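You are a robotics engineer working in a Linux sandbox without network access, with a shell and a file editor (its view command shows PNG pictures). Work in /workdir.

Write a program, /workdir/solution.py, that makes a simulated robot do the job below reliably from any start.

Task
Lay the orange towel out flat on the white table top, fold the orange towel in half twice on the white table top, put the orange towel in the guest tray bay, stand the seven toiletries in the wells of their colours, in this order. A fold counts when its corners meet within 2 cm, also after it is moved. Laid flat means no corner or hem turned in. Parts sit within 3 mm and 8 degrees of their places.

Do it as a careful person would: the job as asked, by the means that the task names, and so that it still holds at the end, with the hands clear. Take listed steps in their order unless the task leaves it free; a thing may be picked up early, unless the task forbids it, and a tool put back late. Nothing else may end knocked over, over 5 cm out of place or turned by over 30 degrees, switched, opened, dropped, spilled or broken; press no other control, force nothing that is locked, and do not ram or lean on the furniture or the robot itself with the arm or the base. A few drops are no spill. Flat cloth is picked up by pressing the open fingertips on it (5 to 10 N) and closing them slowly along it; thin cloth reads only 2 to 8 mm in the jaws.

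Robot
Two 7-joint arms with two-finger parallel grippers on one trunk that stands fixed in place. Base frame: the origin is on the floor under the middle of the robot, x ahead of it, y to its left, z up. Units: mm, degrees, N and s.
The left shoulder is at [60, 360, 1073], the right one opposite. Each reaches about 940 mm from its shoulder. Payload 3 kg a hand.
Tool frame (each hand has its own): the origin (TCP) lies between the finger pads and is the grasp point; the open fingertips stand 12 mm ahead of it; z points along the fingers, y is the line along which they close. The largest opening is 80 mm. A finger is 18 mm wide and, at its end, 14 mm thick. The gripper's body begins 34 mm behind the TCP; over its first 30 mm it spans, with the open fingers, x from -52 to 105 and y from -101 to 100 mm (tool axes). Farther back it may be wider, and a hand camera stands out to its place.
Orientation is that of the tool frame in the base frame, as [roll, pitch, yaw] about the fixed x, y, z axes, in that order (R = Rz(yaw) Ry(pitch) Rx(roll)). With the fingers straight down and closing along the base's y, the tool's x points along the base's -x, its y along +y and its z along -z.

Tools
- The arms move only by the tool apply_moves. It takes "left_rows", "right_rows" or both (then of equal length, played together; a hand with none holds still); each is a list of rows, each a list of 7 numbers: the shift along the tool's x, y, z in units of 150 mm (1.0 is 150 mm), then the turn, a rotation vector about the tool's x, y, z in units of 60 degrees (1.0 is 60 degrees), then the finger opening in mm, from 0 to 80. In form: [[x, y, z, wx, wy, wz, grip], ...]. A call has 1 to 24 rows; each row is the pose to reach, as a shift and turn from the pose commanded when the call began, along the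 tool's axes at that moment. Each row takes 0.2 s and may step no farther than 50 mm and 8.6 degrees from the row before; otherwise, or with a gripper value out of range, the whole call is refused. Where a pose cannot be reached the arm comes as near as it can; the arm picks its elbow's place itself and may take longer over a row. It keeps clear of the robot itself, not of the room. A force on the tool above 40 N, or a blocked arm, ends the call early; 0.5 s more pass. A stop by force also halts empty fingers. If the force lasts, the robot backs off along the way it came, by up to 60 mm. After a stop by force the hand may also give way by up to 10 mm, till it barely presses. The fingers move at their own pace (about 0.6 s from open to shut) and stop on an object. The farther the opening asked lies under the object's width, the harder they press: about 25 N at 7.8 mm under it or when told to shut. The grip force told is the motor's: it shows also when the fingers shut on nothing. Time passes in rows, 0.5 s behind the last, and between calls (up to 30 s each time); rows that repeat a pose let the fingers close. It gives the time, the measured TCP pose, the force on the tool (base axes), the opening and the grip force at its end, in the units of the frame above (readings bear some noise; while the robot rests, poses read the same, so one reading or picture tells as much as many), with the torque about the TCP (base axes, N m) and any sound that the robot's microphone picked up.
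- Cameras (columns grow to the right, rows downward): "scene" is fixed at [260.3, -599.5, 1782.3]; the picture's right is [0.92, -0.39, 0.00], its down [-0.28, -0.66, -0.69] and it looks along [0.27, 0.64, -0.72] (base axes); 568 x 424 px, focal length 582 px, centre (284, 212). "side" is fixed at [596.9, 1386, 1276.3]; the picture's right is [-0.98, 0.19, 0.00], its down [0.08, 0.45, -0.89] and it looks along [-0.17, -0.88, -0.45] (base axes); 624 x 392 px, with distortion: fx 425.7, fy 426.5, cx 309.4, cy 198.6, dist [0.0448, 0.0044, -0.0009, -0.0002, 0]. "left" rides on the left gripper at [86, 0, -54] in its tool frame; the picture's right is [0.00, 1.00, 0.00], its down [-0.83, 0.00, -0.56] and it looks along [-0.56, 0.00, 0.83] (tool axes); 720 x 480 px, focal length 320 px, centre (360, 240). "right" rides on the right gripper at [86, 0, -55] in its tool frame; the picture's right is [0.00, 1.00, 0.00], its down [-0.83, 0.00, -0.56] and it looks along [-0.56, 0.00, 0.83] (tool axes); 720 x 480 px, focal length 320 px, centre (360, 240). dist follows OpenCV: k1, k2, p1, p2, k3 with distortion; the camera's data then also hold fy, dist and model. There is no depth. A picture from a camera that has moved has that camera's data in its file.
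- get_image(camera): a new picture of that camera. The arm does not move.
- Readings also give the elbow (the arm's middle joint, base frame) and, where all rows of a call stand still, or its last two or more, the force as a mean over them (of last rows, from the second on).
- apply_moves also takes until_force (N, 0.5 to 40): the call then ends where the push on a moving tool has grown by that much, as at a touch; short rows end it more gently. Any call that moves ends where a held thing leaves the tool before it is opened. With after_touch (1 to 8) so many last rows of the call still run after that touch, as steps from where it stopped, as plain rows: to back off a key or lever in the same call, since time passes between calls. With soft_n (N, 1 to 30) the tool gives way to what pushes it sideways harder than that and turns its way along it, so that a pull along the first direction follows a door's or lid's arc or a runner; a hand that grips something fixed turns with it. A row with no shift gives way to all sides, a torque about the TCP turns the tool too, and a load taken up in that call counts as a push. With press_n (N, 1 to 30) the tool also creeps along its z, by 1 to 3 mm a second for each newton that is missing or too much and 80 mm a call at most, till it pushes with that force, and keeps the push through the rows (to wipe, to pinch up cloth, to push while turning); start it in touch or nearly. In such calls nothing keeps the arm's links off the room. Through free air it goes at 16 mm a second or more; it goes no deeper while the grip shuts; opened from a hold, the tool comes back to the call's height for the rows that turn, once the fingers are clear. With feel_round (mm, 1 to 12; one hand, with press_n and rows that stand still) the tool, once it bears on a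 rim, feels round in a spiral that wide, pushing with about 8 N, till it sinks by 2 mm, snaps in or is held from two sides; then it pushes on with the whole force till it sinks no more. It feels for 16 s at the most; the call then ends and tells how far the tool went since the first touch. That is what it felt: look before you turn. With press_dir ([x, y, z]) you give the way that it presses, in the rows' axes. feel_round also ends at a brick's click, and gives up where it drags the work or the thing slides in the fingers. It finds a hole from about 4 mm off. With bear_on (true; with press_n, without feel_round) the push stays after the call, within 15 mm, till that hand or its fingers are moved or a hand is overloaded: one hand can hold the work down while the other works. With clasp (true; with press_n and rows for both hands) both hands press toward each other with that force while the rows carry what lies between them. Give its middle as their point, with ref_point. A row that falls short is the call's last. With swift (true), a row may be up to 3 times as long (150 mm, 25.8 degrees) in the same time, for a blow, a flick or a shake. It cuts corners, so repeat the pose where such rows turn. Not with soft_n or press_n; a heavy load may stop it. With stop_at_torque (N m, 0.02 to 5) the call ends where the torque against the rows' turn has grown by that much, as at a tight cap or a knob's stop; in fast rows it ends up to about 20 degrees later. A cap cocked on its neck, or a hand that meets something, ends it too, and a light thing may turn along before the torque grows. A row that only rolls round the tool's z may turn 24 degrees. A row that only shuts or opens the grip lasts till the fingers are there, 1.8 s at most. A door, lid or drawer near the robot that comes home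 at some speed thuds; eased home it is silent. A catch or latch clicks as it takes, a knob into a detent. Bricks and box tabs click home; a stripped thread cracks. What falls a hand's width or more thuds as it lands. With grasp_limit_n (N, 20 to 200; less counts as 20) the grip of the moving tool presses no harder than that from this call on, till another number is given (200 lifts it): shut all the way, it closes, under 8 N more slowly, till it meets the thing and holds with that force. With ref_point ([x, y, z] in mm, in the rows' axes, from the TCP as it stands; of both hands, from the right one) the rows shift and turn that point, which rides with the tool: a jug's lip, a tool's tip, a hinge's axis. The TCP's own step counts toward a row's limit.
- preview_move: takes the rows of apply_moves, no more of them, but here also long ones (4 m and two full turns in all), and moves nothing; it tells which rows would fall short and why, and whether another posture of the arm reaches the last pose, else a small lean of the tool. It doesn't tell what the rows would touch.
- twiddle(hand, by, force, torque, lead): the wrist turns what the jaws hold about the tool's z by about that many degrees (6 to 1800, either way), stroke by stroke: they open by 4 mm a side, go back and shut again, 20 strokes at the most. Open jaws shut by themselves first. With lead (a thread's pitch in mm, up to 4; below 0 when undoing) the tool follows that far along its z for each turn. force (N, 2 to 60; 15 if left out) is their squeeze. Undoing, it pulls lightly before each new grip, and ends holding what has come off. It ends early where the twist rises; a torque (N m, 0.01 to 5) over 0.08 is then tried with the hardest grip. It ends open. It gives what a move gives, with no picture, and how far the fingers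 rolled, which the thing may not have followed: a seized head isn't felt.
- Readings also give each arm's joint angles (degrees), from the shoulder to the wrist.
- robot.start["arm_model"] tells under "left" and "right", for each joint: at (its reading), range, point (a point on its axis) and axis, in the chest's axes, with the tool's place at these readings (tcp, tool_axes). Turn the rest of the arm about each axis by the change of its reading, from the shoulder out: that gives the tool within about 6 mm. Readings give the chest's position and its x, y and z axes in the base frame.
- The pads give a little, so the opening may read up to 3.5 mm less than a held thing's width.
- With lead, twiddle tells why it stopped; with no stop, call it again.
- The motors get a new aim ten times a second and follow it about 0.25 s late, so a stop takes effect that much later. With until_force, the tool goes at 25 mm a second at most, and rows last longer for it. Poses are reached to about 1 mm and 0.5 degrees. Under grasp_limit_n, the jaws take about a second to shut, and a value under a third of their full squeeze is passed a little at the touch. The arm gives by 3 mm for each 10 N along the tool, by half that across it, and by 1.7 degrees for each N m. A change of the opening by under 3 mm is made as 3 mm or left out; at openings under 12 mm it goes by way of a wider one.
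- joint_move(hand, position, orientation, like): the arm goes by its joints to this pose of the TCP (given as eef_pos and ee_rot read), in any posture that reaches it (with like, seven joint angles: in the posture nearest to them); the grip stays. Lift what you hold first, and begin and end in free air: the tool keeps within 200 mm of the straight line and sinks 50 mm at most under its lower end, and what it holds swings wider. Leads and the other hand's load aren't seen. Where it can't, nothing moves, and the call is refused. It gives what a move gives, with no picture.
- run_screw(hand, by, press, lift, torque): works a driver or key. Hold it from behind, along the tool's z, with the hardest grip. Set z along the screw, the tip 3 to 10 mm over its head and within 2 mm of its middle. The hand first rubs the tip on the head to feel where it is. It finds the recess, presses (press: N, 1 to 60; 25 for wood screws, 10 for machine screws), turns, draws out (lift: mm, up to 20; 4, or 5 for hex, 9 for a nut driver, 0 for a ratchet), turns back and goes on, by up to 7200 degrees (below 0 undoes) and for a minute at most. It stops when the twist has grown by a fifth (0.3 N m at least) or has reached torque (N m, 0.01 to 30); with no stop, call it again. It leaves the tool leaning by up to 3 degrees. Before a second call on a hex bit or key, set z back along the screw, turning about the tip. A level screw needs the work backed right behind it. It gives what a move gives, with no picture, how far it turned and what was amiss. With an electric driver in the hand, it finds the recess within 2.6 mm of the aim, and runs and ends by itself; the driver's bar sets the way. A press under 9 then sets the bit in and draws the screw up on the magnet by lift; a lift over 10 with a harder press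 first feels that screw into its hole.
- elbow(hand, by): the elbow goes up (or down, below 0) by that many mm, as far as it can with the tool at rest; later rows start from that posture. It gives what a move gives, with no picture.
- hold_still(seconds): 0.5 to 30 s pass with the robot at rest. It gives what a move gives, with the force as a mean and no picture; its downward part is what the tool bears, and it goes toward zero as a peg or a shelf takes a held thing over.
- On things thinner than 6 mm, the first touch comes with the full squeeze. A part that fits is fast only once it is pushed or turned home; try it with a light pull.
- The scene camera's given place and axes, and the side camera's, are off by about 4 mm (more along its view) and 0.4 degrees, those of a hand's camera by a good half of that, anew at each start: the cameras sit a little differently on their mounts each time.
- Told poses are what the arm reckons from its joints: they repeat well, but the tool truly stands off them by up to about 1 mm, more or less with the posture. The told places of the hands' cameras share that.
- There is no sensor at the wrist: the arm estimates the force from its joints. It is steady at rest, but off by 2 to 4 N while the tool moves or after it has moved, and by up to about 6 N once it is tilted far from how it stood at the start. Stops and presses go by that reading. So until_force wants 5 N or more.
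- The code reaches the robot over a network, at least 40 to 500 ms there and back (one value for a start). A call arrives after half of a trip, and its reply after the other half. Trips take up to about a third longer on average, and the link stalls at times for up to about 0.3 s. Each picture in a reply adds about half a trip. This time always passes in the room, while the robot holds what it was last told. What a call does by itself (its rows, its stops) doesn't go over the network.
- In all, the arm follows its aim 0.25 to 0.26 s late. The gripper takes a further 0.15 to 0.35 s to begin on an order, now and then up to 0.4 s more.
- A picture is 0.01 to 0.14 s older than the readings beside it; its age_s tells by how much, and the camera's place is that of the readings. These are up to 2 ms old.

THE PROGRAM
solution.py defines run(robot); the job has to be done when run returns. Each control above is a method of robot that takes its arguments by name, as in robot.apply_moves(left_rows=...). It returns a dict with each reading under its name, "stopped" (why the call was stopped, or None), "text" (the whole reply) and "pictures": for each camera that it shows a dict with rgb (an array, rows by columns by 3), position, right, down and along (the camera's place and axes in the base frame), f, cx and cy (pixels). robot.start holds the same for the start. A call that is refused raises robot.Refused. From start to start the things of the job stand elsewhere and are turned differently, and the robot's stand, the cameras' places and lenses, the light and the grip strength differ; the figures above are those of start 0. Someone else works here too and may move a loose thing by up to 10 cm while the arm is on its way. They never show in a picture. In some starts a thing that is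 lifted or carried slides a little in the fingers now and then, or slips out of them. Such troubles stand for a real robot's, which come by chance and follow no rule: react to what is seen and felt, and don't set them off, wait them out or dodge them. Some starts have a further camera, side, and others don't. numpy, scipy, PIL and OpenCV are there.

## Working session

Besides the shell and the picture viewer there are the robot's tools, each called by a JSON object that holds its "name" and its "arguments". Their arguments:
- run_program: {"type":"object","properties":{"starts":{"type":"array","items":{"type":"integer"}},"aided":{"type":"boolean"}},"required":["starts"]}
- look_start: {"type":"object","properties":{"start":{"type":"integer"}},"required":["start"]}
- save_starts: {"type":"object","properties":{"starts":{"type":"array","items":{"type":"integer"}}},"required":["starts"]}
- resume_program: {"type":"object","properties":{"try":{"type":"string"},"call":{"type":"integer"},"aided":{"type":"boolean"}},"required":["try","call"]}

Start 0 reads:
time: 0.0
left_eef_pos: [373.6, 501.9, 1018.4]
left_ee_rot: [180.0, 0.0, -179.9]
left_ft_force: [0.0, 0.0, 0.0]
left_torque: [0.0, 0.0, 0.0]
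left_finger_gap: 80.1
left_gripper_force: 0.0
left_joint angles: [-25.4, -33.1, 1.1, 158.9, 0.7, 54.2, -24.8]
left_elbow: [-33.0, 314.3, 1382.9]
right_eef_pos: [466.5, -467.1, 1017.8]
right_ee_rot: [-179.9, 0.1, -179.9]
right_ft_force: [0.0, 0.0, 0.0]
right_torque: [0.0, 0.0, 0.0]
right_finger_gap: 80.1
right_gripper_force: 0.1
right_joint angles: [-12.5, -18.1, -2.3, 146.6, -0.9, 51.4, -14.1]
right_elbow: [40.0, -359.0, 1398.9]
chest position: [-0.1, -0.0, 1073.0]
chest axes: [[1.0, 0.0004, 0.0], [-0.0004, 1.0, 0.0], [0.0, 0.0, 1.0]]
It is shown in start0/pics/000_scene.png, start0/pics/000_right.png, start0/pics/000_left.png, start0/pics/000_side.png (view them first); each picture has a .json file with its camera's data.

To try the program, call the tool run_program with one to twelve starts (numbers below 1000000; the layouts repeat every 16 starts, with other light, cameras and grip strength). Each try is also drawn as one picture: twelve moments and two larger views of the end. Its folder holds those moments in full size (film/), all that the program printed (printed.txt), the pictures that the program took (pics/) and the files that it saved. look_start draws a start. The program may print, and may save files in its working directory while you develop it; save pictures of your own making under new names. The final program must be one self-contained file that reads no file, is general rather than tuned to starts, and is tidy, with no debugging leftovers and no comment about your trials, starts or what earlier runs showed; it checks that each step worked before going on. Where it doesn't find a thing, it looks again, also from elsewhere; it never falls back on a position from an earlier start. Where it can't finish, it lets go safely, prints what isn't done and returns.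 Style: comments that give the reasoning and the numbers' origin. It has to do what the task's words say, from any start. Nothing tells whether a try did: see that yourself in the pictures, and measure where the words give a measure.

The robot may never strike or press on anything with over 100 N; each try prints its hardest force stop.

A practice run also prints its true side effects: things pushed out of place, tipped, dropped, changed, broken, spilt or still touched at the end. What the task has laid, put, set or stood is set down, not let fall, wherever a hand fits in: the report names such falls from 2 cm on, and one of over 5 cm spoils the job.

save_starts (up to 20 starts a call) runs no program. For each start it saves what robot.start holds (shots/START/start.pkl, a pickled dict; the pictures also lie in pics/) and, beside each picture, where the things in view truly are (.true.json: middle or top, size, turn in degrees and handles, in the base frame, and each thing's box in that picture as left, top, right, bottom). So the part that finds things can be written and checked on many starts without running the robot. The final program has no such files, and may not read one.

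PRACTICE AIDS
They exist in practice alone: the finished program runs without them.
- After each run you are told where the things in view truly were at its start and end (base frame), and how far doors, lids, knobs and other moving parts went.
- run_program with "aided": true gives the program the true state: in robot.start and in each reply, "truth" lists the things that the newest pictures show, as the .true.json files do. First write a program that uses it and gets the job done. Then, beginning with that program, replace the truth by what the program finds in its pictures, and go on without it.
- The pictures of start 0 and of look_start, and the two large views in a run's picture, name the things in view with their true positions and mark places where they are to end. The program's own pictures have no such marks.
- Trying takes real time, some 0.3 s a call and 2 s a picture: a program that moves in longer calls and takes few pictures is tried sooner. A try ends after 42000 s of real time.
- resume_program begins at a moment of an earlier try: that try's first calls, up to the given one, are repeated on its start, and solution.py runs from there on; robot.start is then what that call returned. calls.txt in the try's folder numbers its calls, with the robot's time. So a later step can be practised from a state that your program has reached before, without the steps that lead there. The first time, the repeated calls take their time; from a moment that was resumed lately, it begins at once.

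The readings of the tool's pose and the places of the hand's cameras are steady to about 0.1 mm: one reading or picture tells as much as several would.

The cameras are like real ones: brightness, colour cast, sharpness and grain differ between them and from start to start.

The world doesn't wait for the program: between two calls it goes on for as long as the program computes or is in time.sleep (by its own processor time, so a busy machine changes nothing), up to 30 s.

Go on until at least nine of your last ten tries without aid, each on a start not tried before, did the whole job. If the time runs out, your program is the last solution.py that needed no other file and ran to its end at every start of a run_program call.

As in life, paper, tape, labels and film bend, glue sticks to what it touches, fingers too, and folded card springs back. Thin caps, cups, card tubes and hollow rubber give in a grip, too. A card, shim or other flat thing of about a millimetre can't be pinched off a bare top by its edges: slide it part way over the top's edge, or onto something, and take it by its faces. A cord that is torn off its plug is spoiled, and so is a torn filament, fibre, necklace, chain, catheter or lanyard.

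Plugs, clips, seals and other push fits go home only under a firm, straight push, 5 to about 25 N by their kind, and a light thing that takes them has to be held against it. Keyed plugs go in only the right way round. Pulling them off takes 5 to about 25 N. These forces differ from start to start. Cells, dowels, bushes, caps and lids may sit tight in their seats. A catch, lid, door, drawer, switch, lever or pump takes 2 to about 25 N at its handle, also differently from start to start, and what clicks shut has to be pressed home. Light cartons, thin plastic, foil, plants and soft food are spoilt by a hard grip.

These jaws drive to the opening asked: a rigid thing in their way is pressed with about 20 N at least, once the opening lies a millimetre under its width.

```bash
cd /workdir; ls -laR . | head -50; nproc; free -g; python3 -c "import sys; print(sys.version)"; pip list 2>/dev/null | head -80
```

```text
.:
total 16
drwxr-xr-x  4 agent agent 4096 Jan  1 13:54 .
drwxr-xr-x 22 root  root  4096 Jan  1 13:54 ..
drwxr-xr-x  2 agent agent 4096 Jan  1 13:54 pics
drwxr-xr-x  3 agent agent 4096 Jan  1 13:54 start0

./pics:
total 8
drwxr-xr-x 2 agent agent 4096 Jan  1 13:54 .
drwxr-xr-x 4 agent agent 4096 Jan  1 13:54 ..

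./start0:
total 12
drwxr-xr-x 3 agent agent 4096 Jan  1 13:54 .
drwxr-xr-x 4 agent agent 4096 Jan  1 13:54 ..
drwxr-xr-x 2 agent agent 4096 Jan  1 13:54 pics

./start0/pics:
total 1452
drwxr-xr-x 2 agent agent   4096 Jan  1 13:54 .
drwxr-xr-x 3 agent agent   4096 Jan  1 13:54 ..
-rw-r--r-- 1 agent agent    194 Jan  1  1970 000_left.json
-rw-r--r-- 1 agent agent 358903 Jan  1  1970 000_left.png
-rw-r--r-- 1 agent agent    193 Jan  1  1970 000_right.json
-rw-r--r-- 1 agent agent 375085 Jan  1  1970 000_right.png
-rw-r--r-- 1 agent agent    196 Jan  1  1970 000_scene.json
-rw-r--r-- 1 agent agent 349739 Jan  1  1970 000_scene.png
-rw-r--r-- 1 agent agent    275 Jan  1  1970 000_side.json
-rw-r--r-- 1 agent agent 368770 Jan  1  1970 000_side.png
2
               total        used        free      shared  buff/cache   available
Mem:               3           0           3           0           0           3
Swap:              0           0           0
3.13.15 (main, Aug  5 2026, 12:25:43) [GCC 15.3.0]
```

View /workdir/start0/pics/000_scene.png

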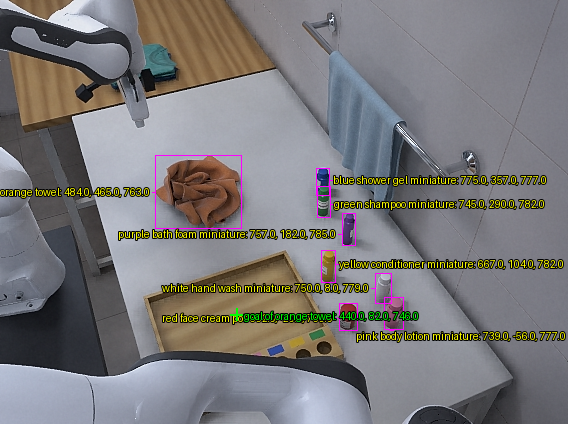

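View /workdir/start0/pics/000_right.png

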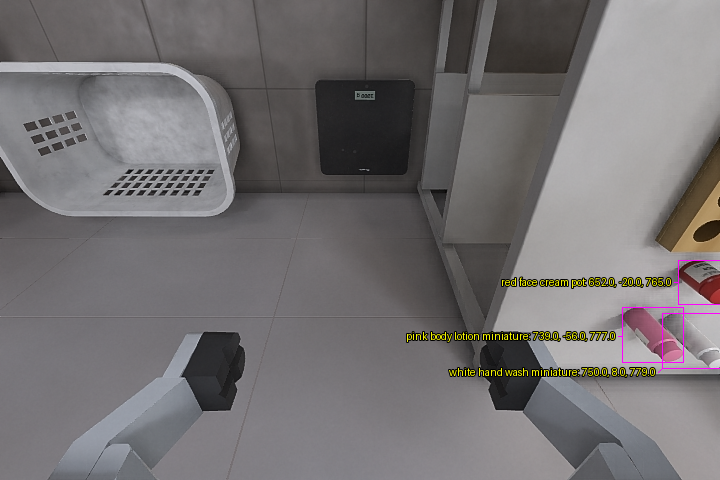

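View /workdir/start0/pics/000_left.png

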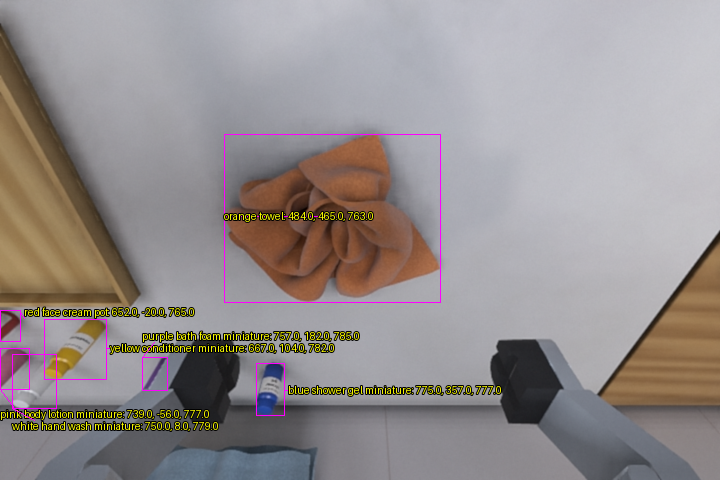

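View /workdir/start0/pics/000_side.png

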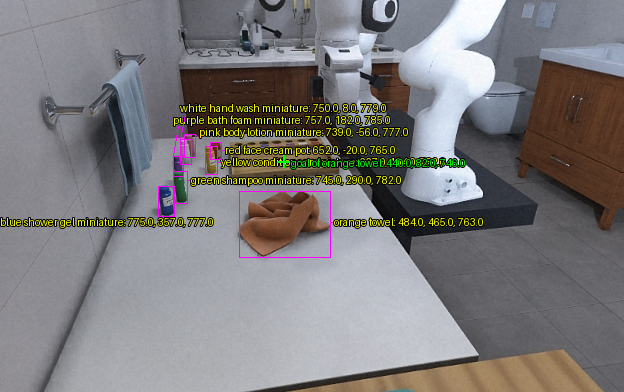

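{"name": "save_starts", "arguments": {"starts": [0,1,2,3,4,5,6,7,8,9,10,11,12,13,14,15]}}

```text
shots/0: start.pkl, pics/000_scene.true.json, pics/000_right.true.json, pics/000_left.true.json, pics/000_side.true.json
shots/1: start.pkl, pics/000_scene.true.json, pics/000_right.true.json, pics/000_left.true.json, pics/000_side.true.json
shots/2: start.pkl, pics/000_scene.true.json, pics/000_right.true.json, pics/000_left.true.json, pics/000_side.true.json
shots/3: start.pkl, pics/000_scene.true.json, pics/000_right.true.json, pics/000_left.true.json, pics/000_side.true.json
shots/4: start.pkl, pics/000_scene.true.json, pics/000_right.true.json, pics/000_left.true.json, pics/000_side.true.json
shots/5: start.pkl, pics/000_scene.true.json, pics/000_right.true.json, pics/000_left.true.json, pics/000_side.true.json
shots/6: start.pkl, pics/000_scene.true.json, pics/000_right.true.json, pics/000_left.true.json, pics/000_side.true.json
shots/7: start.pkl, pics/000_scene.true.json, pics/000_right.true.json, pics/000_left.true.json, pics/000_side.true.json
shots/8: start.pkl, pics/000_scene.true.json, pics/000_right.true.json, pics/000_left.true.json, pics/000_side.true.json
shots/9: start.pkl, pics/000_scene.true.json, pics/000_right.true.json, pics/000_left.true.json, pics/000_side.true.json
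shots/10: start.pkl, pics/000_scene.true.json, pics/000_right.true.json, pics/000_left.true.json, pics/000_side.true.json
shots/11: start.pkl, pics/000_scene.true.json, pics/000_right.true.json, pics/000_left.true.json, pics/000_side.true.json
shots/12: start.pkl, pics/000_scene.true.json, pics/000_right.true.json, pics/000_left.true.json, pics/000_side.true.json
shots/13: start.pkl, pics/000_scene.true.json, pics/000_right.true.json, pics/000_left.true.json, pics/000_side.true.json
shots/14: start.pkl, pics/000_scene.true.json, pics/000_right.true.json, pics/000_left.true.json, pics/000_side.true.json
shots/15: start.pkl, pics/000_scene.true.json, pics/000_right.true.json, pics/000_left.true.json, pics/000_side.true.json
```

```bash
cd /workdir; ls shots shots/0 shots/0/pics; for c in scene left right side; do echo $c; cat shots/0/pics/000_$c.true.json; echo; done; python3 - <<'E'
import pickle
d=pickle.load(open('shots/0/start.pkl','rb'))
for k,v in d.items():
    if k=='pictures':
        for c,p in v.items(): print(c,{a:(b if a!='rgb' else b.shape) for a,b in p.items()})
    else: print(k,':',v)
E
```

```text
shots:
0
1
10
11
12
13
14
15
2
3
4
5
6
7
8
9

shots/0:
pics
start.pkl

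shots/0/pics:
000_left.json
000_left.png
000_left.true.json
000_right.json
000_right.png
000_right.true.json
000_scene.json
000_scene.png
000_scene.true.json
000_side.json
000_side.png
000_side.true.json
scene
{"time_s": 0.0, "things": [{"name": "orange towel", "centre": [484.0, 465.0, 763.0], "corners": [[380.0, 516.0, 749.0], [472.0, 349.0, 744.0], [566.0, 392.0, 760.0], [553.0, 605.0, 744.0]], "top_z": 824.0, "own_corners": [[431.0, 429.0, 743.0], [515.0, 356.0, 743.0], [553.0, 605.0, 744.0], [407.0, 439.0, 764.0]], "lies_open": 0.25, "box": [155, 155, 241, 228]}, {"name": "white table top", "top": [565.0, 340.0, 740.0], "size": [1180.0, 640.0], "yaw": -90.0}, {"name": "guest tray bay", "top": [440.0, 82.0, 746.0], "size": [210.0, 314.0], "yaw": -90.0}, {"name": "green shampoo miniature", "centre": [745.0, 290.0, 782.0], "size": [28.0, 28.0, 84.0], "yaw": -40.0, "tilt": 0, "foot_top_z": [740.0, 824.0], "box": [317, 186, 330, 217]}, {"name": "yellow conditioner miniature", "centre": [667.0, 104.0, 782.0], "size": [28.0, 28.0, 84.0], "yaw": -113.0, "tilt": 0, "foot_top_z": [740.0, 824.0], "box": [321, 250, 335, 282]}, {"name": "blue shower gel miniature", "centre": [775.0, 357.0, 777.0], "size": [32.0, 32.0, 74.0], "yaw": -121.0, "tilt": 0, "foot_top_z": [740.0, 814.0], "box": [316, 168, 329, 195]}, {"name": "pink body lotion miniature", "centre": [739.0, -56.0, 777.0], "size": [32.0, 32.0, 74.0], "yaw": 66.0, "tilt": 0, "foot_top_z": [740.0, 814.0], "box": [384, 297, 403, 329]}, {"name": "purple bath foam miniature", "centre": [757.0, 182.0, 785.0], "size": [25.0, 25.0, 89.0], "yaw": 69.0, "tilt": 0, "foot_top_z": [740.0, 829.0], "box": [342, 213, 355, 245]}, {"name": "white hand wash miniature", "centre": [750.0, 8.0, 779.0], "size": [28.0, 28.0, 78.0], "yaw": 64.0, "tilt":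 0, "foot_top_z": [740.0, 818.0], "box": [375, 273, 391, 303]}, {"name": "red face cream pot", "centre": [652.0, -20.0, 765.0], "size": [34.0, 34.0, 50.0], "yaw": -83.0, "tilt": 0, "foot_top_z": [740.0, 790.0], "box": [339, 303, 357, 330]}]}
left
{"time_s": 0.0, "things": [{"name": "orange towel", "centre": [484.0, 465.0, 763.0], "corners": [[380.0, 516.0, 749.0], [472.0, 349.0, 744.0], [566.0, 392.0, 760.0], [553.0, 605.0, 744.0]], "top_z": 824.0, "own_corners": [[431.0, 429.0, 743.0], [515.0, 356.0, 743.0], [553.0, 605.0, 744.0], [407.0, 439.0, 764.0]], "lies_open": 0.25, "box": [224, 134, 440, 302]}, {"name": "white table top", "top": [565.0, 340.0, 740.0], "size": [1180.0, 640.0], "yaw": -90.0}, {"name": "guest tray bay", "top": [440.0, 82.0, 746.0], "size": [210.0, 314.0], "yaw": -90.0}, {"name": "green shampoo miniature", "centre": [745.0, 290.0, 782.0], "size": [28.0, 28.0, 84.0], "yaw": -40.0, "tilt": 0, "foot_top_z": [740.0, 824.0]}, {"name": "yellow conditioner miniature", "centre": [667.0, 104.0, 782.0], "size": [28.0, 28.0, 84.0], "yaw": -113.0, "tilt": 0, "foot_top_z": [740.0, 824.0], "box": [44, 319, 106, 379]}, {"name": "blue shower gel miniature", "centre": [775.0, 357.0, 777.0], "size": [32.0, 32.0, 74.0], "yaw": -121.0, "tilt": 0, "foot_top_z": [740.0, 814.0], "box": [256, 363, 284, 415]}, {"name": "pink body lotion miniature", "centre": [739.0, -56.0, 777.0], "size": [32.0, 32.0, 74.0], "yaw": 66.0, "tilt": 0, "foot_top_z": [740.0, 814.0], "box": [0, 348, 29, 389]}, {"name": "purple bath foam miniature", "centre": [757.0, 182.0, 785.0], "size": [25.0, 25.0, 89.0], "yaw": 69.0, "tilt": 0, "foot_top_z": [740.0, 829.0], "box": [142, 357, 167, 390]}, {"name": "white hand wash miniature", "centre": [750.0, 8.0, 779.0], "size": [28.0, 28.0, 78.0], "yaw": 64.0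, "tilt": 0, "foot_top_z": [740.0, 818.0], "box": [12, 354, 56, 408]}, {"name": "red face cream pot", "centre": [652.0, -20.0, 765.0], "size": [34.0, 34.0, 50.0], "yaw": -83.0, "tilt": 0, "foot_top_z": [740.0, 790.0], "box": [0, 310, 20, 341]}]}
right
{"time_s": 0.0, "things": [{"name": "orange towel", "centre": [484.0, 465.0, 763.0], "corners": [[380.0, 516.0, 749.0], [472.0, 349.0, 744.0], [566.0, 392.0, 760.0], [553.0, 605.0, 744.0]], "top_z": 824.0, "own_corners": [[431.0, 429.0, 743.0], [515.0, 356.0, 743.0], [553.0, 605.0, 744.0], [407.0, 439.0, 764.0]], "lies_open": 0.25}, {"name": "white table top", "top": [565.0, 340.0, 740.0], "size": [1180.0, 640.0], "yaw": -90.0}, {"name": "guest tray bay", "top": [440.0, 82.0, 746.0], "size": [210.0, 314.0], "yaw": -90.0}, {"name": "green shampoo miniature", "centre": [745.0, 290.0, 782.0], "size": [28.0, 28.0, 84.0], "yaw": -40.0, "tilt": 0, "foot_top_z": [740.0, 824.0]}, {"name": "yellow conditioner miniature", "centre": [667.0, 104.0, 782.0], "size": [28.0, 28.0, 84.0], "yaw": -113.0, "tilt": 0, "foot_top_z": [740.0, 824.0]}, {"name": "blue shower gel miniature", "centre": [775.0, 357.0, 777.0], "size": [32.0, 32.0, 74.0], "yaw": -121.0, "tilt": 0, "foot_top_z": [740.0, 814.0]}, {"name": "pink body lotion miniature", "centre": [739.0, -56.0, 777.0], "size": [32.0, 32.0, 74.0], "yaw": 66.0, "tilt": 0, "foot_top_z": [740.0, 814.0], "box": [622, 307, 683, 362]}, {"name": "purple bath foam miniature", "centre": [757.0, 182.0, 785.0], "size": [25.0, 25.0, 89.0], "yaw": 69.0, "tilt": 0, "foot_top_z": [740.0, 829.0]}, {"name": "white hand wash miniature", "centre": [750.0, 8.0, 779.0], "size": [28.0, 28.0, 78.0], "yaw": 64.0, "tilt": 0, "foot_top_z": [740.0, 818.0], "box": [662, 313, 720, 368]}, {"name": "red face cream pot", "centre":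 [652.0, -20.0, 765.0], "size": [34.0, 34.0, 50.0], "yaw": -83.0, "tilt": 0, "foot_top_z": [740.0, 790.0], "box": [678, 260, 720, 304]}]}
side
{"time_s": 0.0, "things": [{"name": "orange towel", "centre": [484.0, 465.0, 763.0], "corners": [[380.0, 516.0, 749.0], [472.0, 349.0, 744.0], [566.0, 392.0, 760.0], [553.0, 605.0, 744.0]], "top_z": 824.0, "own_corners": [[431.0, 429.0, 743.0], [515.0, 356.0, 743.0], [553.0, 605.0, 744.0], [407.0, 439.0, 764.0]], "lies_open": 0.25, "box": [239, 191, 330, 257]}, {"name": "white table top", "top": [565.0, 340.0, 740.0], "size": [1180.0, 640.0], "yaw": -90.0}, {"name": "guest tray bay", "top": [440.0, 82.0, 746.0], "size": [210.0, 314.0], "yaw": -90.0}, {"name": "green shampoo miniature", "centre": [745.0, 290.0, 782.0], "size": [28.0, 28.0, 84.0], "yaw": -40.0, "tilt": 0, "foot_top_z": [740.0, 824.0], "box": [173, 171, 187, 203]}, {"name": "yellow conditioner miniature", "centre": [667.0, 104.0, 782.0], "size": [28.0, 28.0, 84.0], "yaw": -113.0, "tilt": 0, "foot_top_z": [740.0, 824.0], "box": [205, 146, 217, 174]}, {"name": "blue shower gel miniature", "centre": [775.0, 357.0, 777.0], "size": [32.0, 32.0, 74.0], "yaw": -121.0, "tilt": 0, "foot_top_z": [740.0, 814.0], "box": [158, 186, 174, 216]}, {"name": "pink body lotion miniature", "centre": [739.0, -56.0, 777.0], "size": [32.0, 32.0, 74.0], "yaw": 66.0, "tilt": 0, "foot_top_z": [740.0, 814.0], "box": [184, 134, 195, 157]}, {"name": "purple bath foam miniature", "centre": [757.0, 182.0, 785.0], "size": [25.0, 25.0, 89.0], "yaw": 69.0, "tilt": 0, "foot_top_z": [740.0, 829.0], "box": [173, 156, 183, 176]}, {"name": "white hand wash miniature", "centre": [750.0, 8.0, 779.0], "size": [28.0, 28.0, 78.0], "yaw": 64.0, "tilt": 0, "foot_top_z": [740.0, 818.0], "box": [180, 139, 191, 164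]}, {"name": "red face cream pot", "centre": [652.0, -20.0, 765.0], "size": [34.0, 34.0, 50.0], "yaw": -83.0, "tilt": 0, "foot_top_z": [740.0, 790.0], "box": [210, 142, 221, 159]}]}
stopped : None
text : time: 0.0
left_eef_pos: [373.6, 501.9, 1018.4]
left_ee_rot: [180.0, 0.0, -179.9]
left_ft_force: [0.0, 0.0, 0.0]
left_torque: [0.0, 0.0, 0.0]
left_finger_gap: 80.1
left_gripper_force: 0.0
left_joint angles: [-25.4, -33.1, 1.1, 158.9, 0.7, 54.2, -24.8]
left_elbow: [-33.0, 314.3, 1382.9]
right_eef_pos: [466.5, -467.1, 1017.8]
right_ee_rot: [-179.9, 0.1, -179.9]
right_ft_force: [0.0, 0.0, 0.0]
right_torque: [0.0, 0.0, 0.0]
right_finger_gap: 80.1
right_gripper_force: 0.1
right_joint angles: [-12.5, -18.1, -2.3, 146.6, -0.9, 51.4, -14.1]
right_elbow: [40.0, -359.0, 1398.9]
chest position: [-0.1, -0.0, 1073.0]
chest axes: [[1.0, 0.0004, 0.0], [-0.0004, 1.0, 0.0], [0.0, 0.0, 1.0]]
time : 0.0
left_eef_pos : [373.6, 501.9, 1018.4]
left_ee_rot : [180.0, 0.0, -179.9]
left_ft_force : [0.0, 0.0, 0.0]
left_torque : [0.0, 0.0, 0.0]
left_finger_gap : 80.1
left_gripper_force : 0.0
left_joint angles : [-25.4, -33.1, 1.1, 158.9, 0.7, 54.2, -24.8]
left_elbow : [-33.0, 314.3, 1382.9]
right_eef_pos : [466.5, -467.1, 1017.8]
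right_ee_rot : [-179.9, 0.1, -179.9]
right_ft_force : [0.0, 0.0, 0.0]
right_torque : [0.0, 0.0, 0.0]
right_finger_gap : 80.1
right_gripper_force : 0.1
right_joint angles : [-12.5, -18.1, -2.3, 146.6, -0.9, 51.4, -14.1]
right_elbow : [40.0, -359.0, 1398.9]
chest position : [-0.1, -0.0, 1073.0]
chest axes : [[1.0, 0.0004, 0.0], [-0.0004, 1.0, 0.0], [0.0, 0.0, 1.0]]
scene {'position': array([ 260.3, -599.5, 1782.3]), 'right': array([ 0.922 , -0.3873,  0.    ]), 'down': array([-0.2791, -0.6643, -0.6935]), 'along': array([ 0.2686,  0.6393, -0.7205]), 'f': 582.5, 'cx': 284.0, 'cy': 212.0, 'age_s': 0.117, 'rgb': (424, 568, 3)}
right {'position': array([ 381.7, -467.5, 1070.6]), 'right': array([-0.0028,  1.    , -0.0016]), 'down': array([0.8271, 0.0032, 0.562 ]), 'along': array([ 5.620e-01,  2.000e-04, -8.271e-01]), 'f': 320.5, 'cx': 360.0, 'cy': 240.0, 'age_s': 0.096, 'rgb': (480, 720, 3)}
left {'position': array([ 287.8,  502.5, 1072.5]), 'right': array([-1.8e-03,  1.0e+00, -6.0e-04]), 'down': array([0.8279, 0.0018, 0.5609]), 'along': array([ 5.609e-01,  5.000e-04, -8.279e-01]), 'f': 320.5, 'cx': 360.0, 'cy': 240.0, 'age_s': 0.101, 'rgb': (480, 720, 3)}
side {'position': array([ 596.9, 1386. , 1276.3]), 'right': array([-0.9825,  0.186 ,  0.    ]), 'down': array([ 0.0844,  0.4455, -0.8913]), 'along': array([-0.1658, -0.8758, -0.4534]), 'f': 425.7, 'cx': 309.4, 'cy': 198.6, 'fy': 426.5, 'dist': array([ 0.0448,  0.0044, -0.0009, -0.0002,  0.    ]), 'model': 'radial', 'age_s': 0.085, 'rgb': (392, 624, 3)}
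arm_model : {'left': {'at': [-25.39, -33.14, 1.12, 158.87, 0.73, 54.23, -24.83], 'range': [[-164.0, 164.0], [-99.0, 99.0], [-164.0, 164.0], [6.0, 174.0], [-164.0, 164.0], [-33.0, 179.0], [-209.0, 119.0]], 'point': [[60.0, 360.0, 0.0], [60.0, 360.0, 0.0], [-96.1, 285.9, 264.6], [-33.0, 314.1, 309.7], [293.9, 464.6, 152.4], [293.9, 464.6, 152.4], [373.8, 501.7, 45.4]], 'axis': [[0.0, 0.0, -1.0], [-0.4288, 0.9034, 0.0], [0.4938, 0.2344, -0.8374], [-0.414, 0.9102, 0.0107], [-0.7362, -0.3417, 0.5841], [-0.4208, 0.9072, 0.0003], [-0.0003, -0.0004, 1.0]], 'slides': [False, False, False, False, False, False, False], 'tcp': [373.8, 501.7, -54.6], 'tool_axes': [[-1.0, -0.0009, -0.0003], [-0.0009, 1.0, 0.0004], [0.0003, 0.0004, -1.0]]}, 'right': {'at': [-12.47, -18.15, -2.28, 146.62, -0.95, 51.41, -14.14], 'range': [[-164.0, 164.0], [-99.0, 99.0], [-164.0, 164.0], [6.0, 174.0], [-164.0, 164.0], [-33.0, 179.0], [-209.0, 119.0]], 'point': [[60.0, -360.0, 0.0], [60.0, -360.0, 0.0], [-36.1, -338.7, 300.3], [39.7, -358.9, 326.0], [380.7, -445.7, 151.6], [380.7, -445.7, 151.6], [466.3, -467.2, 44.7]], 'axis': [[0.0, 0.0, 1.0], [0.2159, 0.9764, 0.0], [-0.3041, 0.0673, 0.9503], [0.2527, 0.9675, 0.0124], [0.7593, -0.1903, -0.6223], [0.2427, 0.9701, -0.0006], [0.0016, -0.001, -1.0]], 'slides': [False, False, False, False, False, False, False], 'tcp': [466.4, -467.3, -55.3], 'tool_axes': [[-1.0, -0.0017, -0.0016], [-0.0017, 1.0, -0.001], [0.0016, -0.001, -1.0]]}}
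```

```bash
cd /workdir; mkdir -p v; python3 - <<'E'
import json,pickle,numpy as np,cv2
for s in range(16):
    d=pickle.load(open(f'shots/{s}/start.pkl','rb'))
    T={}
    for c in d['pictures']:
        for t in json.load(open(f'shots/{s}/pics/000_{c}.true.json'))['things']: T[t['name']]=t
    print('==',s,list(d['pictures']),'L',d['left_eef_pos'],'R',d['right_eef_pos'],'chest',d['chest position'], 'scene',d['pictures']['scene']['position'],d['pictures']['scene']['f'],d['pictures']['scene']['rgb'].shape, d['pictures']['left']['f'],d['pictures']['left']['rgb'].shape)
    for n,t in T.items():
        if 'towel' in n: print('  ',n,t['centre'],t['top_z'],t['lies_open'],t['own_corners'])
        elif 'top' in t: print('  ',n,t['top'],t['size'],t['yaw'])
    print('  ',[(n.split()[0],t['centre'][:2]) for n,t in T.items() if 'tilt' in t])
for k in range(2):
  ims=[]
  for s in range(8*k,8*k+8):
    d=pickle.load(open(f'shots/{s}/start.pkl','rb'))
    im=cv2.resize(d['pictures']['scene']['rgb'][:,:,::-1],(500,375)); cv2.putText(im,str(s),(5,25),0,1,(0,255,255),2); ims.append(im)
  ims.append(ims[0]*0)
  cv2.imwrite(f'v/scene{k}.jpg',np.vstack([np.hstack(ims[i*3:i*3+3]) for i in range(3)]))
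E
```

```text
== 0 ['scene', 'right', 'left', 'side'] L [373.6, 501.9, 1018.4] R [466.5, -467.1, 1017.8] chest [-0.1, -0.0, 1073.0] scene [ 260.3 -599.5 1782.3] 582.5 (424, 568, 3) 320.5 (480, 720, 3)
   orange towel [484.0, 465.0, 763.0] 824.0 0.25 [[431.0, 429.0, 743.0], [515.0, 356.0, 743.0], [553.0, 605.0, 744.0], [407.0, 439.0, 764.0]]
   white table top [565.0, 340.0, 740.0] [1180.0, 640.0] -90.0
   guest tray bay [440.0, 82.0, 746.0] [210.0, 314.0] -90.0
   [('green', [745.0, 290.0]), ('yellow', [667.0, 104.0]), ('blue', [775.0, 357.0]), ('pink', [739.0, -56.0]), ('purple', [757.0, 182.0]), ('white', [750.0, 8.0]), ('red', [652.0, -20.0])]
== 1 ['scene', 'right', 'left', 'side'] L [617.1, 193.5, 1052.2] R [315.2, -693.2, 1052.0] chest [0.1, 0.0, 1072.9] scene [ 588.5 -850.7 1794.3] 434.9 (424, 568, 3) 320.5 (480, 720, 3)
   orange towel [577.0, 56.0, 762.0] 817.0 0.25 [[526.0, 19.0, 743.0], [616.0, -50.0, 744.0], [628.0, 205.0, 744.0], [507.0, 12.0, 760.0]]
   white table top [665.0, -60.0, 740.0] [1180.0, 640.0] -90.0
   guest tray bay [540.0, -318.0, 746.0] [210.0, 314.0] -90.0
   hand towel [932.0, -105.0, 965.0] 1087.0 0.08 [[937.0, -246.0, 828.0], [944.0, 35.0, 835.0], [924.0, 27.0, 853.0], [924.0, -244.0, 859.0]]
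   [('green', [824.0, -285.0]), ('yellow', [835.0, -74.0]), ('blue', [728.0, -164.0]), ('pink', [848.0, -455.0]), ('purple', [841.0, -349.0]), ('white', [888.0, -296.0]), ('red', [749.0, -223.0])]
== 2 ['scene', 'right', 'left', 'side'] L [645.1, 254.2, 1068.3] R [579.2, -228.1, 1040.6] chest [-0.1, -0.2, 1073.1] scene [  265.5 -1144.   1835. ] 582.5 (424, 568, 3) 320.5 (480, 720, 3)
   orange towel [484.0, 142.0, 763.0] 823.0 0.25 [[437.0, 98.0, 743.0], [525.0, 34.0, 745.0], [534.0, 290.0, 744.0], [413.0, 103.0, 769.0]]
   white table top [565.0, 40.0, 740.0] [1180.0, 640.0] -90.0
   guest tray bay [440.0, -218.0, 746.0] [210.0, 314.0] -90.0
   hand towel [832.0, -6.0, 965.0] 1087.0 0.08 [[837.0, -146.0, 828.0], [844.0, 135.0, 835.0], [824.0, 127.0, 853.0], [824.0, -144.0, 859.0]]
   [('green', [712.0, 6.0]), ('yellow', [801.0, -186.0]), ('blue', [690.0, -220.0]), ('pink', [605.0, -490.0]), ('purple', [830.0, -397.0]), ('white', [547.0, -37.0]), ('red', [719.0, -88.0]), ('bamboo', [440.0, -250.0])]
== 3 ['scene', 'right', 'left', 'side'] L [581.1, 147.3, 1015.1] R [565.6, -320.3, 1072.2] chest [-0.0, 0.0, 1073.1] scene [ -96.8 -793.7 1510.6] 496.7 (424, 568, 3) 320.5 (480, 720, 3)
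   orange towel [516.0, 137.0, 760.0] 813.0 0.28 [[472.0, 92.0, 743.0], [566.0, 33.0, 743.0], [570.0, 287.0, 744.0], [370.0, 145.0, 743.0]]
   white table top [665.0, -60.0, 740.0] [1180.0, 640.0] -90.0
   guest tray bay [540.0, -318.0, 746.0] [210.0, 314.0] -90.0
   hand towel [932.0, -106.0, 965.0] 1087.0 0.08 [[937.0, -246.0, 828.0], [944.0, 34.0, 835.0], [924.0, 26.0, 853.0], [924.0, -244.0, 859.0]]
   [('green', [726.0, -159.0]), ('yellow', [851.0, -420.0]), ('blue', [803.0, -509.0]), ('pink', [779.0, -267.0]), ('purple', [597.0, -134.0]), ('white', [806.0, 4.0]), ('red', [760.0, -108.0]), ('bamboo', [540.0, -350.0])]
== 4 ['scene', 'right', 'left', 'side'] L [529.9, 196.9, 1025.7] R [564.9, -228.3, 1004.4] chest [-0.1, -0.1, 1073.0] scene [ 831.9  698.1 1817.1] 474.0 (424, 568, 3) 320.5 (480, 720, 3)
   orange towel [546.0, 115.0, 761.0] 809.0 0.27 [[492.0, 69.0, 743.0], [594.0, 17.0, 743.0], [601.0, 267.0, 744.0], [427.0, 85.0, 743.0]]
   white table top [615.0, -10.0, 740.0] [1180.0, 640.0] -90.0
   guest tray bay [490.0, -268.0, 746.0] [210.0, 314.0] -90.0
   hand towel [882.0, -56.0, 965.0] 1087.0 0.08 [[887.0, -196.0, 828.0], [894.0, 85.0, 835.0], [874.0, 77.0, 853.0], [874.0, -194.0, 859.0]]
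   [('green', [695.0, -14.0]), ('yellow', [671.0, -111.0]), ('blue', [787.0, -310.0]), ('pink', [589.0, -523.0]), ('purple', [720.0, 46.0]), ('white', [787.0, 59.0]), ('red', [775.0, -203.0]), ('bamboo', [490.0, -300.0])]
== 5 ['scene', 'right', 'left', 'side'] L [622.3, 242.2, 1079.6] R [578.2, -316.9, 1043.0] chest [0.1, 0.2, 1073.1] scene [ 598.3 1146.7 1957.2] 543.4 (424, 568, 3) 320.5 (480, 720, 3)
   orange towel [497.0, 103.0, 764.0] 819.0 0.24 [[428.0, 78.0, 743.0], [514.0, -4.0, 743.0], [567.0, 233.0, 743.0], [391.0, 96.0, 743.0]]
   white table top [565.0, 40.0, 740.0] [1180.0, 640.0] -90.0
   guest tray bay [440.0, -218.0, 746.0] [210.0, 314.0] -90.0
   hand towel [832.0, -6.0, 965.0] 1087.0 0.08 [[837.0, -146.0, 828.0], [844.0, 135.0, 835.0], [824.0, 127.0, 853.0], [824.0, -144.0, 859.0]]
   [('green', [753.0, -338.0]), ('yellow', [803.0, -104.0]), ('blue', [732.0, 40.0]), ('pink', [702.0, -223.0]), ('purple', [773.0, -182.0]), ('white', [596.0, -59.0]), ('red', [818.0, -257.0]), ('bamboo', [440.0, -250.0])]
== 6 ['scene', 'right', 'left', 'side'] L [481.5, 59.6, 1037.4] R [424.3, -354.6, 1017.1] chest [0.0, -0.1, 1073.1] scene [ 790.3 -807.  1822.7] 351.7 (424, 568, 3) 320.5 (480, 720, 3)
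   orange towel [567.0, 155.0, 758.0] 797.0 0.32 [[503.0, 119.0, 743.0], [579.0, 35.0, 743.0], [664.0, 288.0, 744.0], [428.0, 244.0, 744.0]]
   white table top [665.0, -60.0, 740.0] [1180.0, 640.0] -90.0
   guest tray bay [540.0, -318.0, 746.0] [210.0, 314.0] -90.0
   [('green', [929.0, -421.0]), ('yellow', [826.0, -351.0]), ('blue', [820.0, -219.0]), ('pink', [745.0, -366.0]), ('purple', [738.0, -484.0]), ('white', [706.0, -134.0]), ('red', [831.0, -423.0]), ('bamboo', [540.0, -350.0])]
== 7 ['scene', 'right', 'left', 'side'] L [493.3, 168.7, 1048.5] R [337.5, -675.8, 1058.4] chest [0.0, 0.2, 1072.9] scene [  690.3 -1060.   2054. ] 560.8 (424, 568, 3) 320.5 (480, 720, 3)
   orange towel [614.0, 132.0, 762.0] 816.0 0.25 [[567.0, 91.0, 743.0], [654.0, 28.0, 746.0], [674.0, 274.0, 744.0], [499.0, 113.0, 747.0]]
   white table top [665.0, 40.0, 740.0] [1180.0, 640.0] -90.0
   guest tray bay [540.0, -218.0, 746.0] [210.0, 314.0] -90.0
   [('green', [776.0, -479.0]), ('yellow', [830.0, -80.0]), ('blue', [708.0, -464.0]), ('pink', [887.0, -230.0]), ('purple', [627.0, -34.0]), ('white', [833.0, -169.0]), ('red', [844.0, -293.0])]
== 8 ['scene', 'right', 'left', 'side'] L [530.1, 91.8, 1018.6] R [426.7, -388.5, 1064.1] chest [-0.0, -0.0, 1073.0] scene [ 797.5 -896.7 1724. ] 362.1 (424, 568, 3) 320.5 (480, 720, 3)
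   orange towel [489.0, 142.0, 761.0] 800.0 0.28 [[402.0, 111.0, 743.0], [507.0, 34.0, 743.0], [617.0, 247.0, 743.0], [377.0, 255.0, 744.0]]
   white table top [615.0, -60.0, 740.0] [1180.0, 640.0] -90.0
   guest tray bay [490.0, -318.0, 746.0] [210.0, 314.0] -90.0
   hand towel [882.0, -106.0, 965.0] 1087.0 0.08 [[887.0, -246.0, 828.0], [894.0, 35.0, 835.0], [874.0, 27.0, 853.0], [874.0, -244.0, 859.0]]
   [('green', [695.0, -290.0]), ('yellow', [801.0, -334.0]), ('blue', [737.0, -470.0]), ('pink', [712.0, -64.0]), ('purple', [696.0, -402.0]), ('white', [754.0, 17.0]), ('red', [862.0, -495.0]), ('bamboo', [490.0, -350.0])]
== 9 ['scene', 'right', 'left', 'side'] L [547.6, 173.5, 1069.8] R [331.9, -679.9, 1030.2] chest [0.2, 0.1, 1072.9] scene [ 742.4 -934.6 2141.1] 488.6 (424, 568, 3) 320.5 (480, 720, 3)
   orange towel [511.0, 182.0, 760.0] 799.0 0.28 [[444.0, 150.0, 743.0], [528.0, 68.0, 743.0], [594.0, 318.0, 744.0], [397.0, 205.0, 769.0]]
   white table top [615.0, -10.0, 740.0] [1180.0, 640.0] -90.0
   guest tray bay [490.0, -268.0, 746.0] [210.0, 314.0] -90.0
   hand towel [882.0, -56.0, 965.0] 1087.0 0.08 [[887.0, -196.0, 828.0], [894.0, 85.0, 835.0], [874.0, 77.0, 853.0], [874.0, -194.0, 859.0]]
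   [('green', [718.0, -147.0]), ('yellow', [623.0, -101.0]), ('blue', [706.0, -87.0]), ('pink', [783.0, -281.0]), ('purple', [753.0, -488.0]), ('white', [695.0, -252.0]), ('red', [791.0, -223.0])]
== 10 ['scene', 'right', 'left', 'side'] L [551.7, 186.7, 1069.5] R [558.8, -326.1, 1065.1] chest [0.0, -0.1, 1072.9] scene [ 723.4 -892.2 1753.1] 395.5 (424, 568, 3) 320.5 (480, 720, 3)
   orange towel [689.0, 70.0, 762.0] 808.0 0.27 [[625.0, 47.0, 743.0], [682.0, -41.0, 744.0], [805.0, 195.0, 744.0], [581.0, 97.0, 763.0]]
   white table top [715.0, -60.0, 740.0] [1180.0, 640.0] -90.0
   guest tray bay [590.0, -318.0, 746.0] [210.0, 314.0] -90.0
   [('green', [793.0, -366.0]), ('yellow', [883.0, -309.0]), ('blue', [889.0, -125.0]), ('pink', [838.0, -206.0]), ('purple', [856.0, -440.0]), ('white', [716.0, -174.0]), ('red', [788.0, -58.0]), ('bamboo', [590.0, -350.0])]
== 11 ['scene', 'right', 'left', 'side'] L [507.2, 145.5, 1078.8] R [434.2, -364.0, 1004.0] chest [-0.1, -0.0, 1072.9] scene [  585.7 -1040.1  1581.1] 427.9 (424, 568, 3) 320.5 (480, 720, 3)
   orange towel [479.0, 157.0, 759.0] 797.0 0.33 [[443.0, 102.0, 743.0], [538.0, 50.0, 747.0], [512.0, 310.0, 744.0], [312.0, 180.0, 744.0]]
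   white table top [615.0, -60.0, 740.0] [1180.0, 640.0] -90.0
   guest tray bay [490.0, -318.0, 746.0] [210.0, 314.0] -90.0
   [('green', [600.0, -561.0]), ('yellow', [744.0, -355.0]), ('blue', [877.0, -425.0]), ('pink', [846.0, -256.0]), ('purple', [680.0, -150.0]), ('white', [732.0, 17.0]), ('red', [699.0, -80.0]), ('bamboo', [490.0, -350.0])]
== 12 ['scene', 'right', 'left', 'side'] L [503.4, 153.8, 1090.3] R [303.6, -702.2, 1089.6] chest [-0.1, 0.1, 1072.9] scene [ 273.9 -789.3 1792. ] 509.1 (424, 568, 3) 320.5 (480, 720, 3)
   orange towel [539.0, 75.0, 762.0] 813.0 0.25 [[493.0, 35.0, 743.0], [581.0, -29.0, 745.0], [590.0, 216.0, 744.0], [442.0, 21.0, 763.0]]
   white table top [665.0, -60.0, 740.0] [1180.0, 640.0] -90.0
   guest tray bay [540.0, -318.0, 746.0] [210.0, 314.0] -90.0
   [('green', [674.0, -573.0]), ('yellow', [757.0, -154.0]), ('blue', [686.0, -147.0]), ('pink', [743.0, -497.0]), ('purple', [905.0, -315.0]), ('white', [944.0, -400.0]), ('red', [791.0, -253.0])]
== 13 ['scene', 'right', 'left', 'side'] L [513.1, 103.0, 1030.3] R [430.9, -316.0, 1058.3] chest [0.1, -0.0, 1073.0] scene [ 711.  -858.9 1768.6] 351.4 (424, 568, 3) 320.5 (480, 720, 3)
   orange towel [437.0, 68.0, 761.0] 798.0 0.26 [[392.0, 23.0, 743.0], [488.0, -34.0, 743.0], [490.0, 213.0, 743.0], [302.0, 36.0, 743.0]]
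   white table top [565.0, -60.0, 740.0] [1180.0, 640.0] -90.0
   guest tray bay [440.0, -318.0, 746.0] [210.0, 314.0] -90.0
   hand towel [832.0, -106.0, 965.0] 1087.0 0.08 [[837.0, -246.0, 828.0], [844.0, 35.0, 835.0], [824.0, 27.0, 853.0], [824.0, -244.0, 859.0]]
   [('green', [531.0, -156.0]), ('yellow', [736.0, -282.0]), ('blue', [674.0, -188.0]), ('pink', [644.0, -401.0]), ('purple', [639.0, -243.0]), ('white', [827.0, -463.0]), ('red', [671.0, -116.0]), ('bamboo', [440.0, -350.0])]
== 14 ['scene', 'right', 'left', 'side'] L [561.7, 103.4, 1046.5] R [554.9, -331.0, 1105.2] chest [-0.1, 0.0, 1073.1] scene [ 771.5  800.8 1739.6] 558.1 (424, 568, 3) 320.5 (480, 720, 3)
   orange towel [461.0, 124.0, 762.0] 821.0 0.26 [[398.0, 102.0, 743.0], [449.0, 6.0, 746.0], [574.0, 244.0, 744.0], [373.0, 146.0, 753.0]]
   white table top [565.0, -10.0, 740.0] [1180.0, 640.0] -90.0
   guest tray bay [440.0, -268.0, 746.0] [210.0, 314.0] -90.0
   hand towel [832.0, -56.0, 965.0] 1087.0 0.08 [[837.0, -196.0, 828.0], [844.0, 84.0, 835.0], [824.0, 76.0, 853.0], [824.0, -194.0, 859.0]]
   [('green', [760.0, -66.0]), ('yellow', [741.0, -126.0]), ('blue', [643.0, -218.0]), ('pink', [821.0, -288.0]), ('purple', [754.0, -478.0]), ('white', [696.0, -399.0]), ('red', [679.0, -484.0]), ('bamboo', [440.0, -300.0])]
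== 15 ['scene', 'right', 'left', 'side'] L [523.0, 227.4, 1024.6] R [625.9, -194.1, 1078.7] chest [-0.1, -0.0, 1073.0] scene [  241.2 -1138.1  1735.4] 582.5 (424, 568, 3) 320.5 (480, 720, 3)
   orange towel [579.0, 184.0, 762.0] 802.0 0.27 [[517.0, 164.0, 743.0], [573.0, 72.0, 743.0], [686.0, 300.0, 744.0], [466.0, 198.0, 757.0]]
   white table top [615.0, 90.0, 740.0] [1180.0, 640.0] -90.0
   guest tray bay [490.0, -168.0, 746.0] [210.0, 314.0] -90.0
   hand towel [882.0, 44.0, 965.0] 1087.0 0.08 [[887.0, -96.0, 828.0], [894.0, 184.0, 835.0], [874.0, 176.0, 853.0], [874.0, -94.0, 859.0]]
   [('green', [721.0, 182.0]), ('yellow', [785.0, -152.0]), ('blue', [856.0, -142.0]), ('pink', [710.0, -226.0]), ('purple', [829.0, -368.0]), ('white', [773.0, 50.0]), ('red', [699.0, 54.0]), ('bamboo', [490.0, -200.0])]
```

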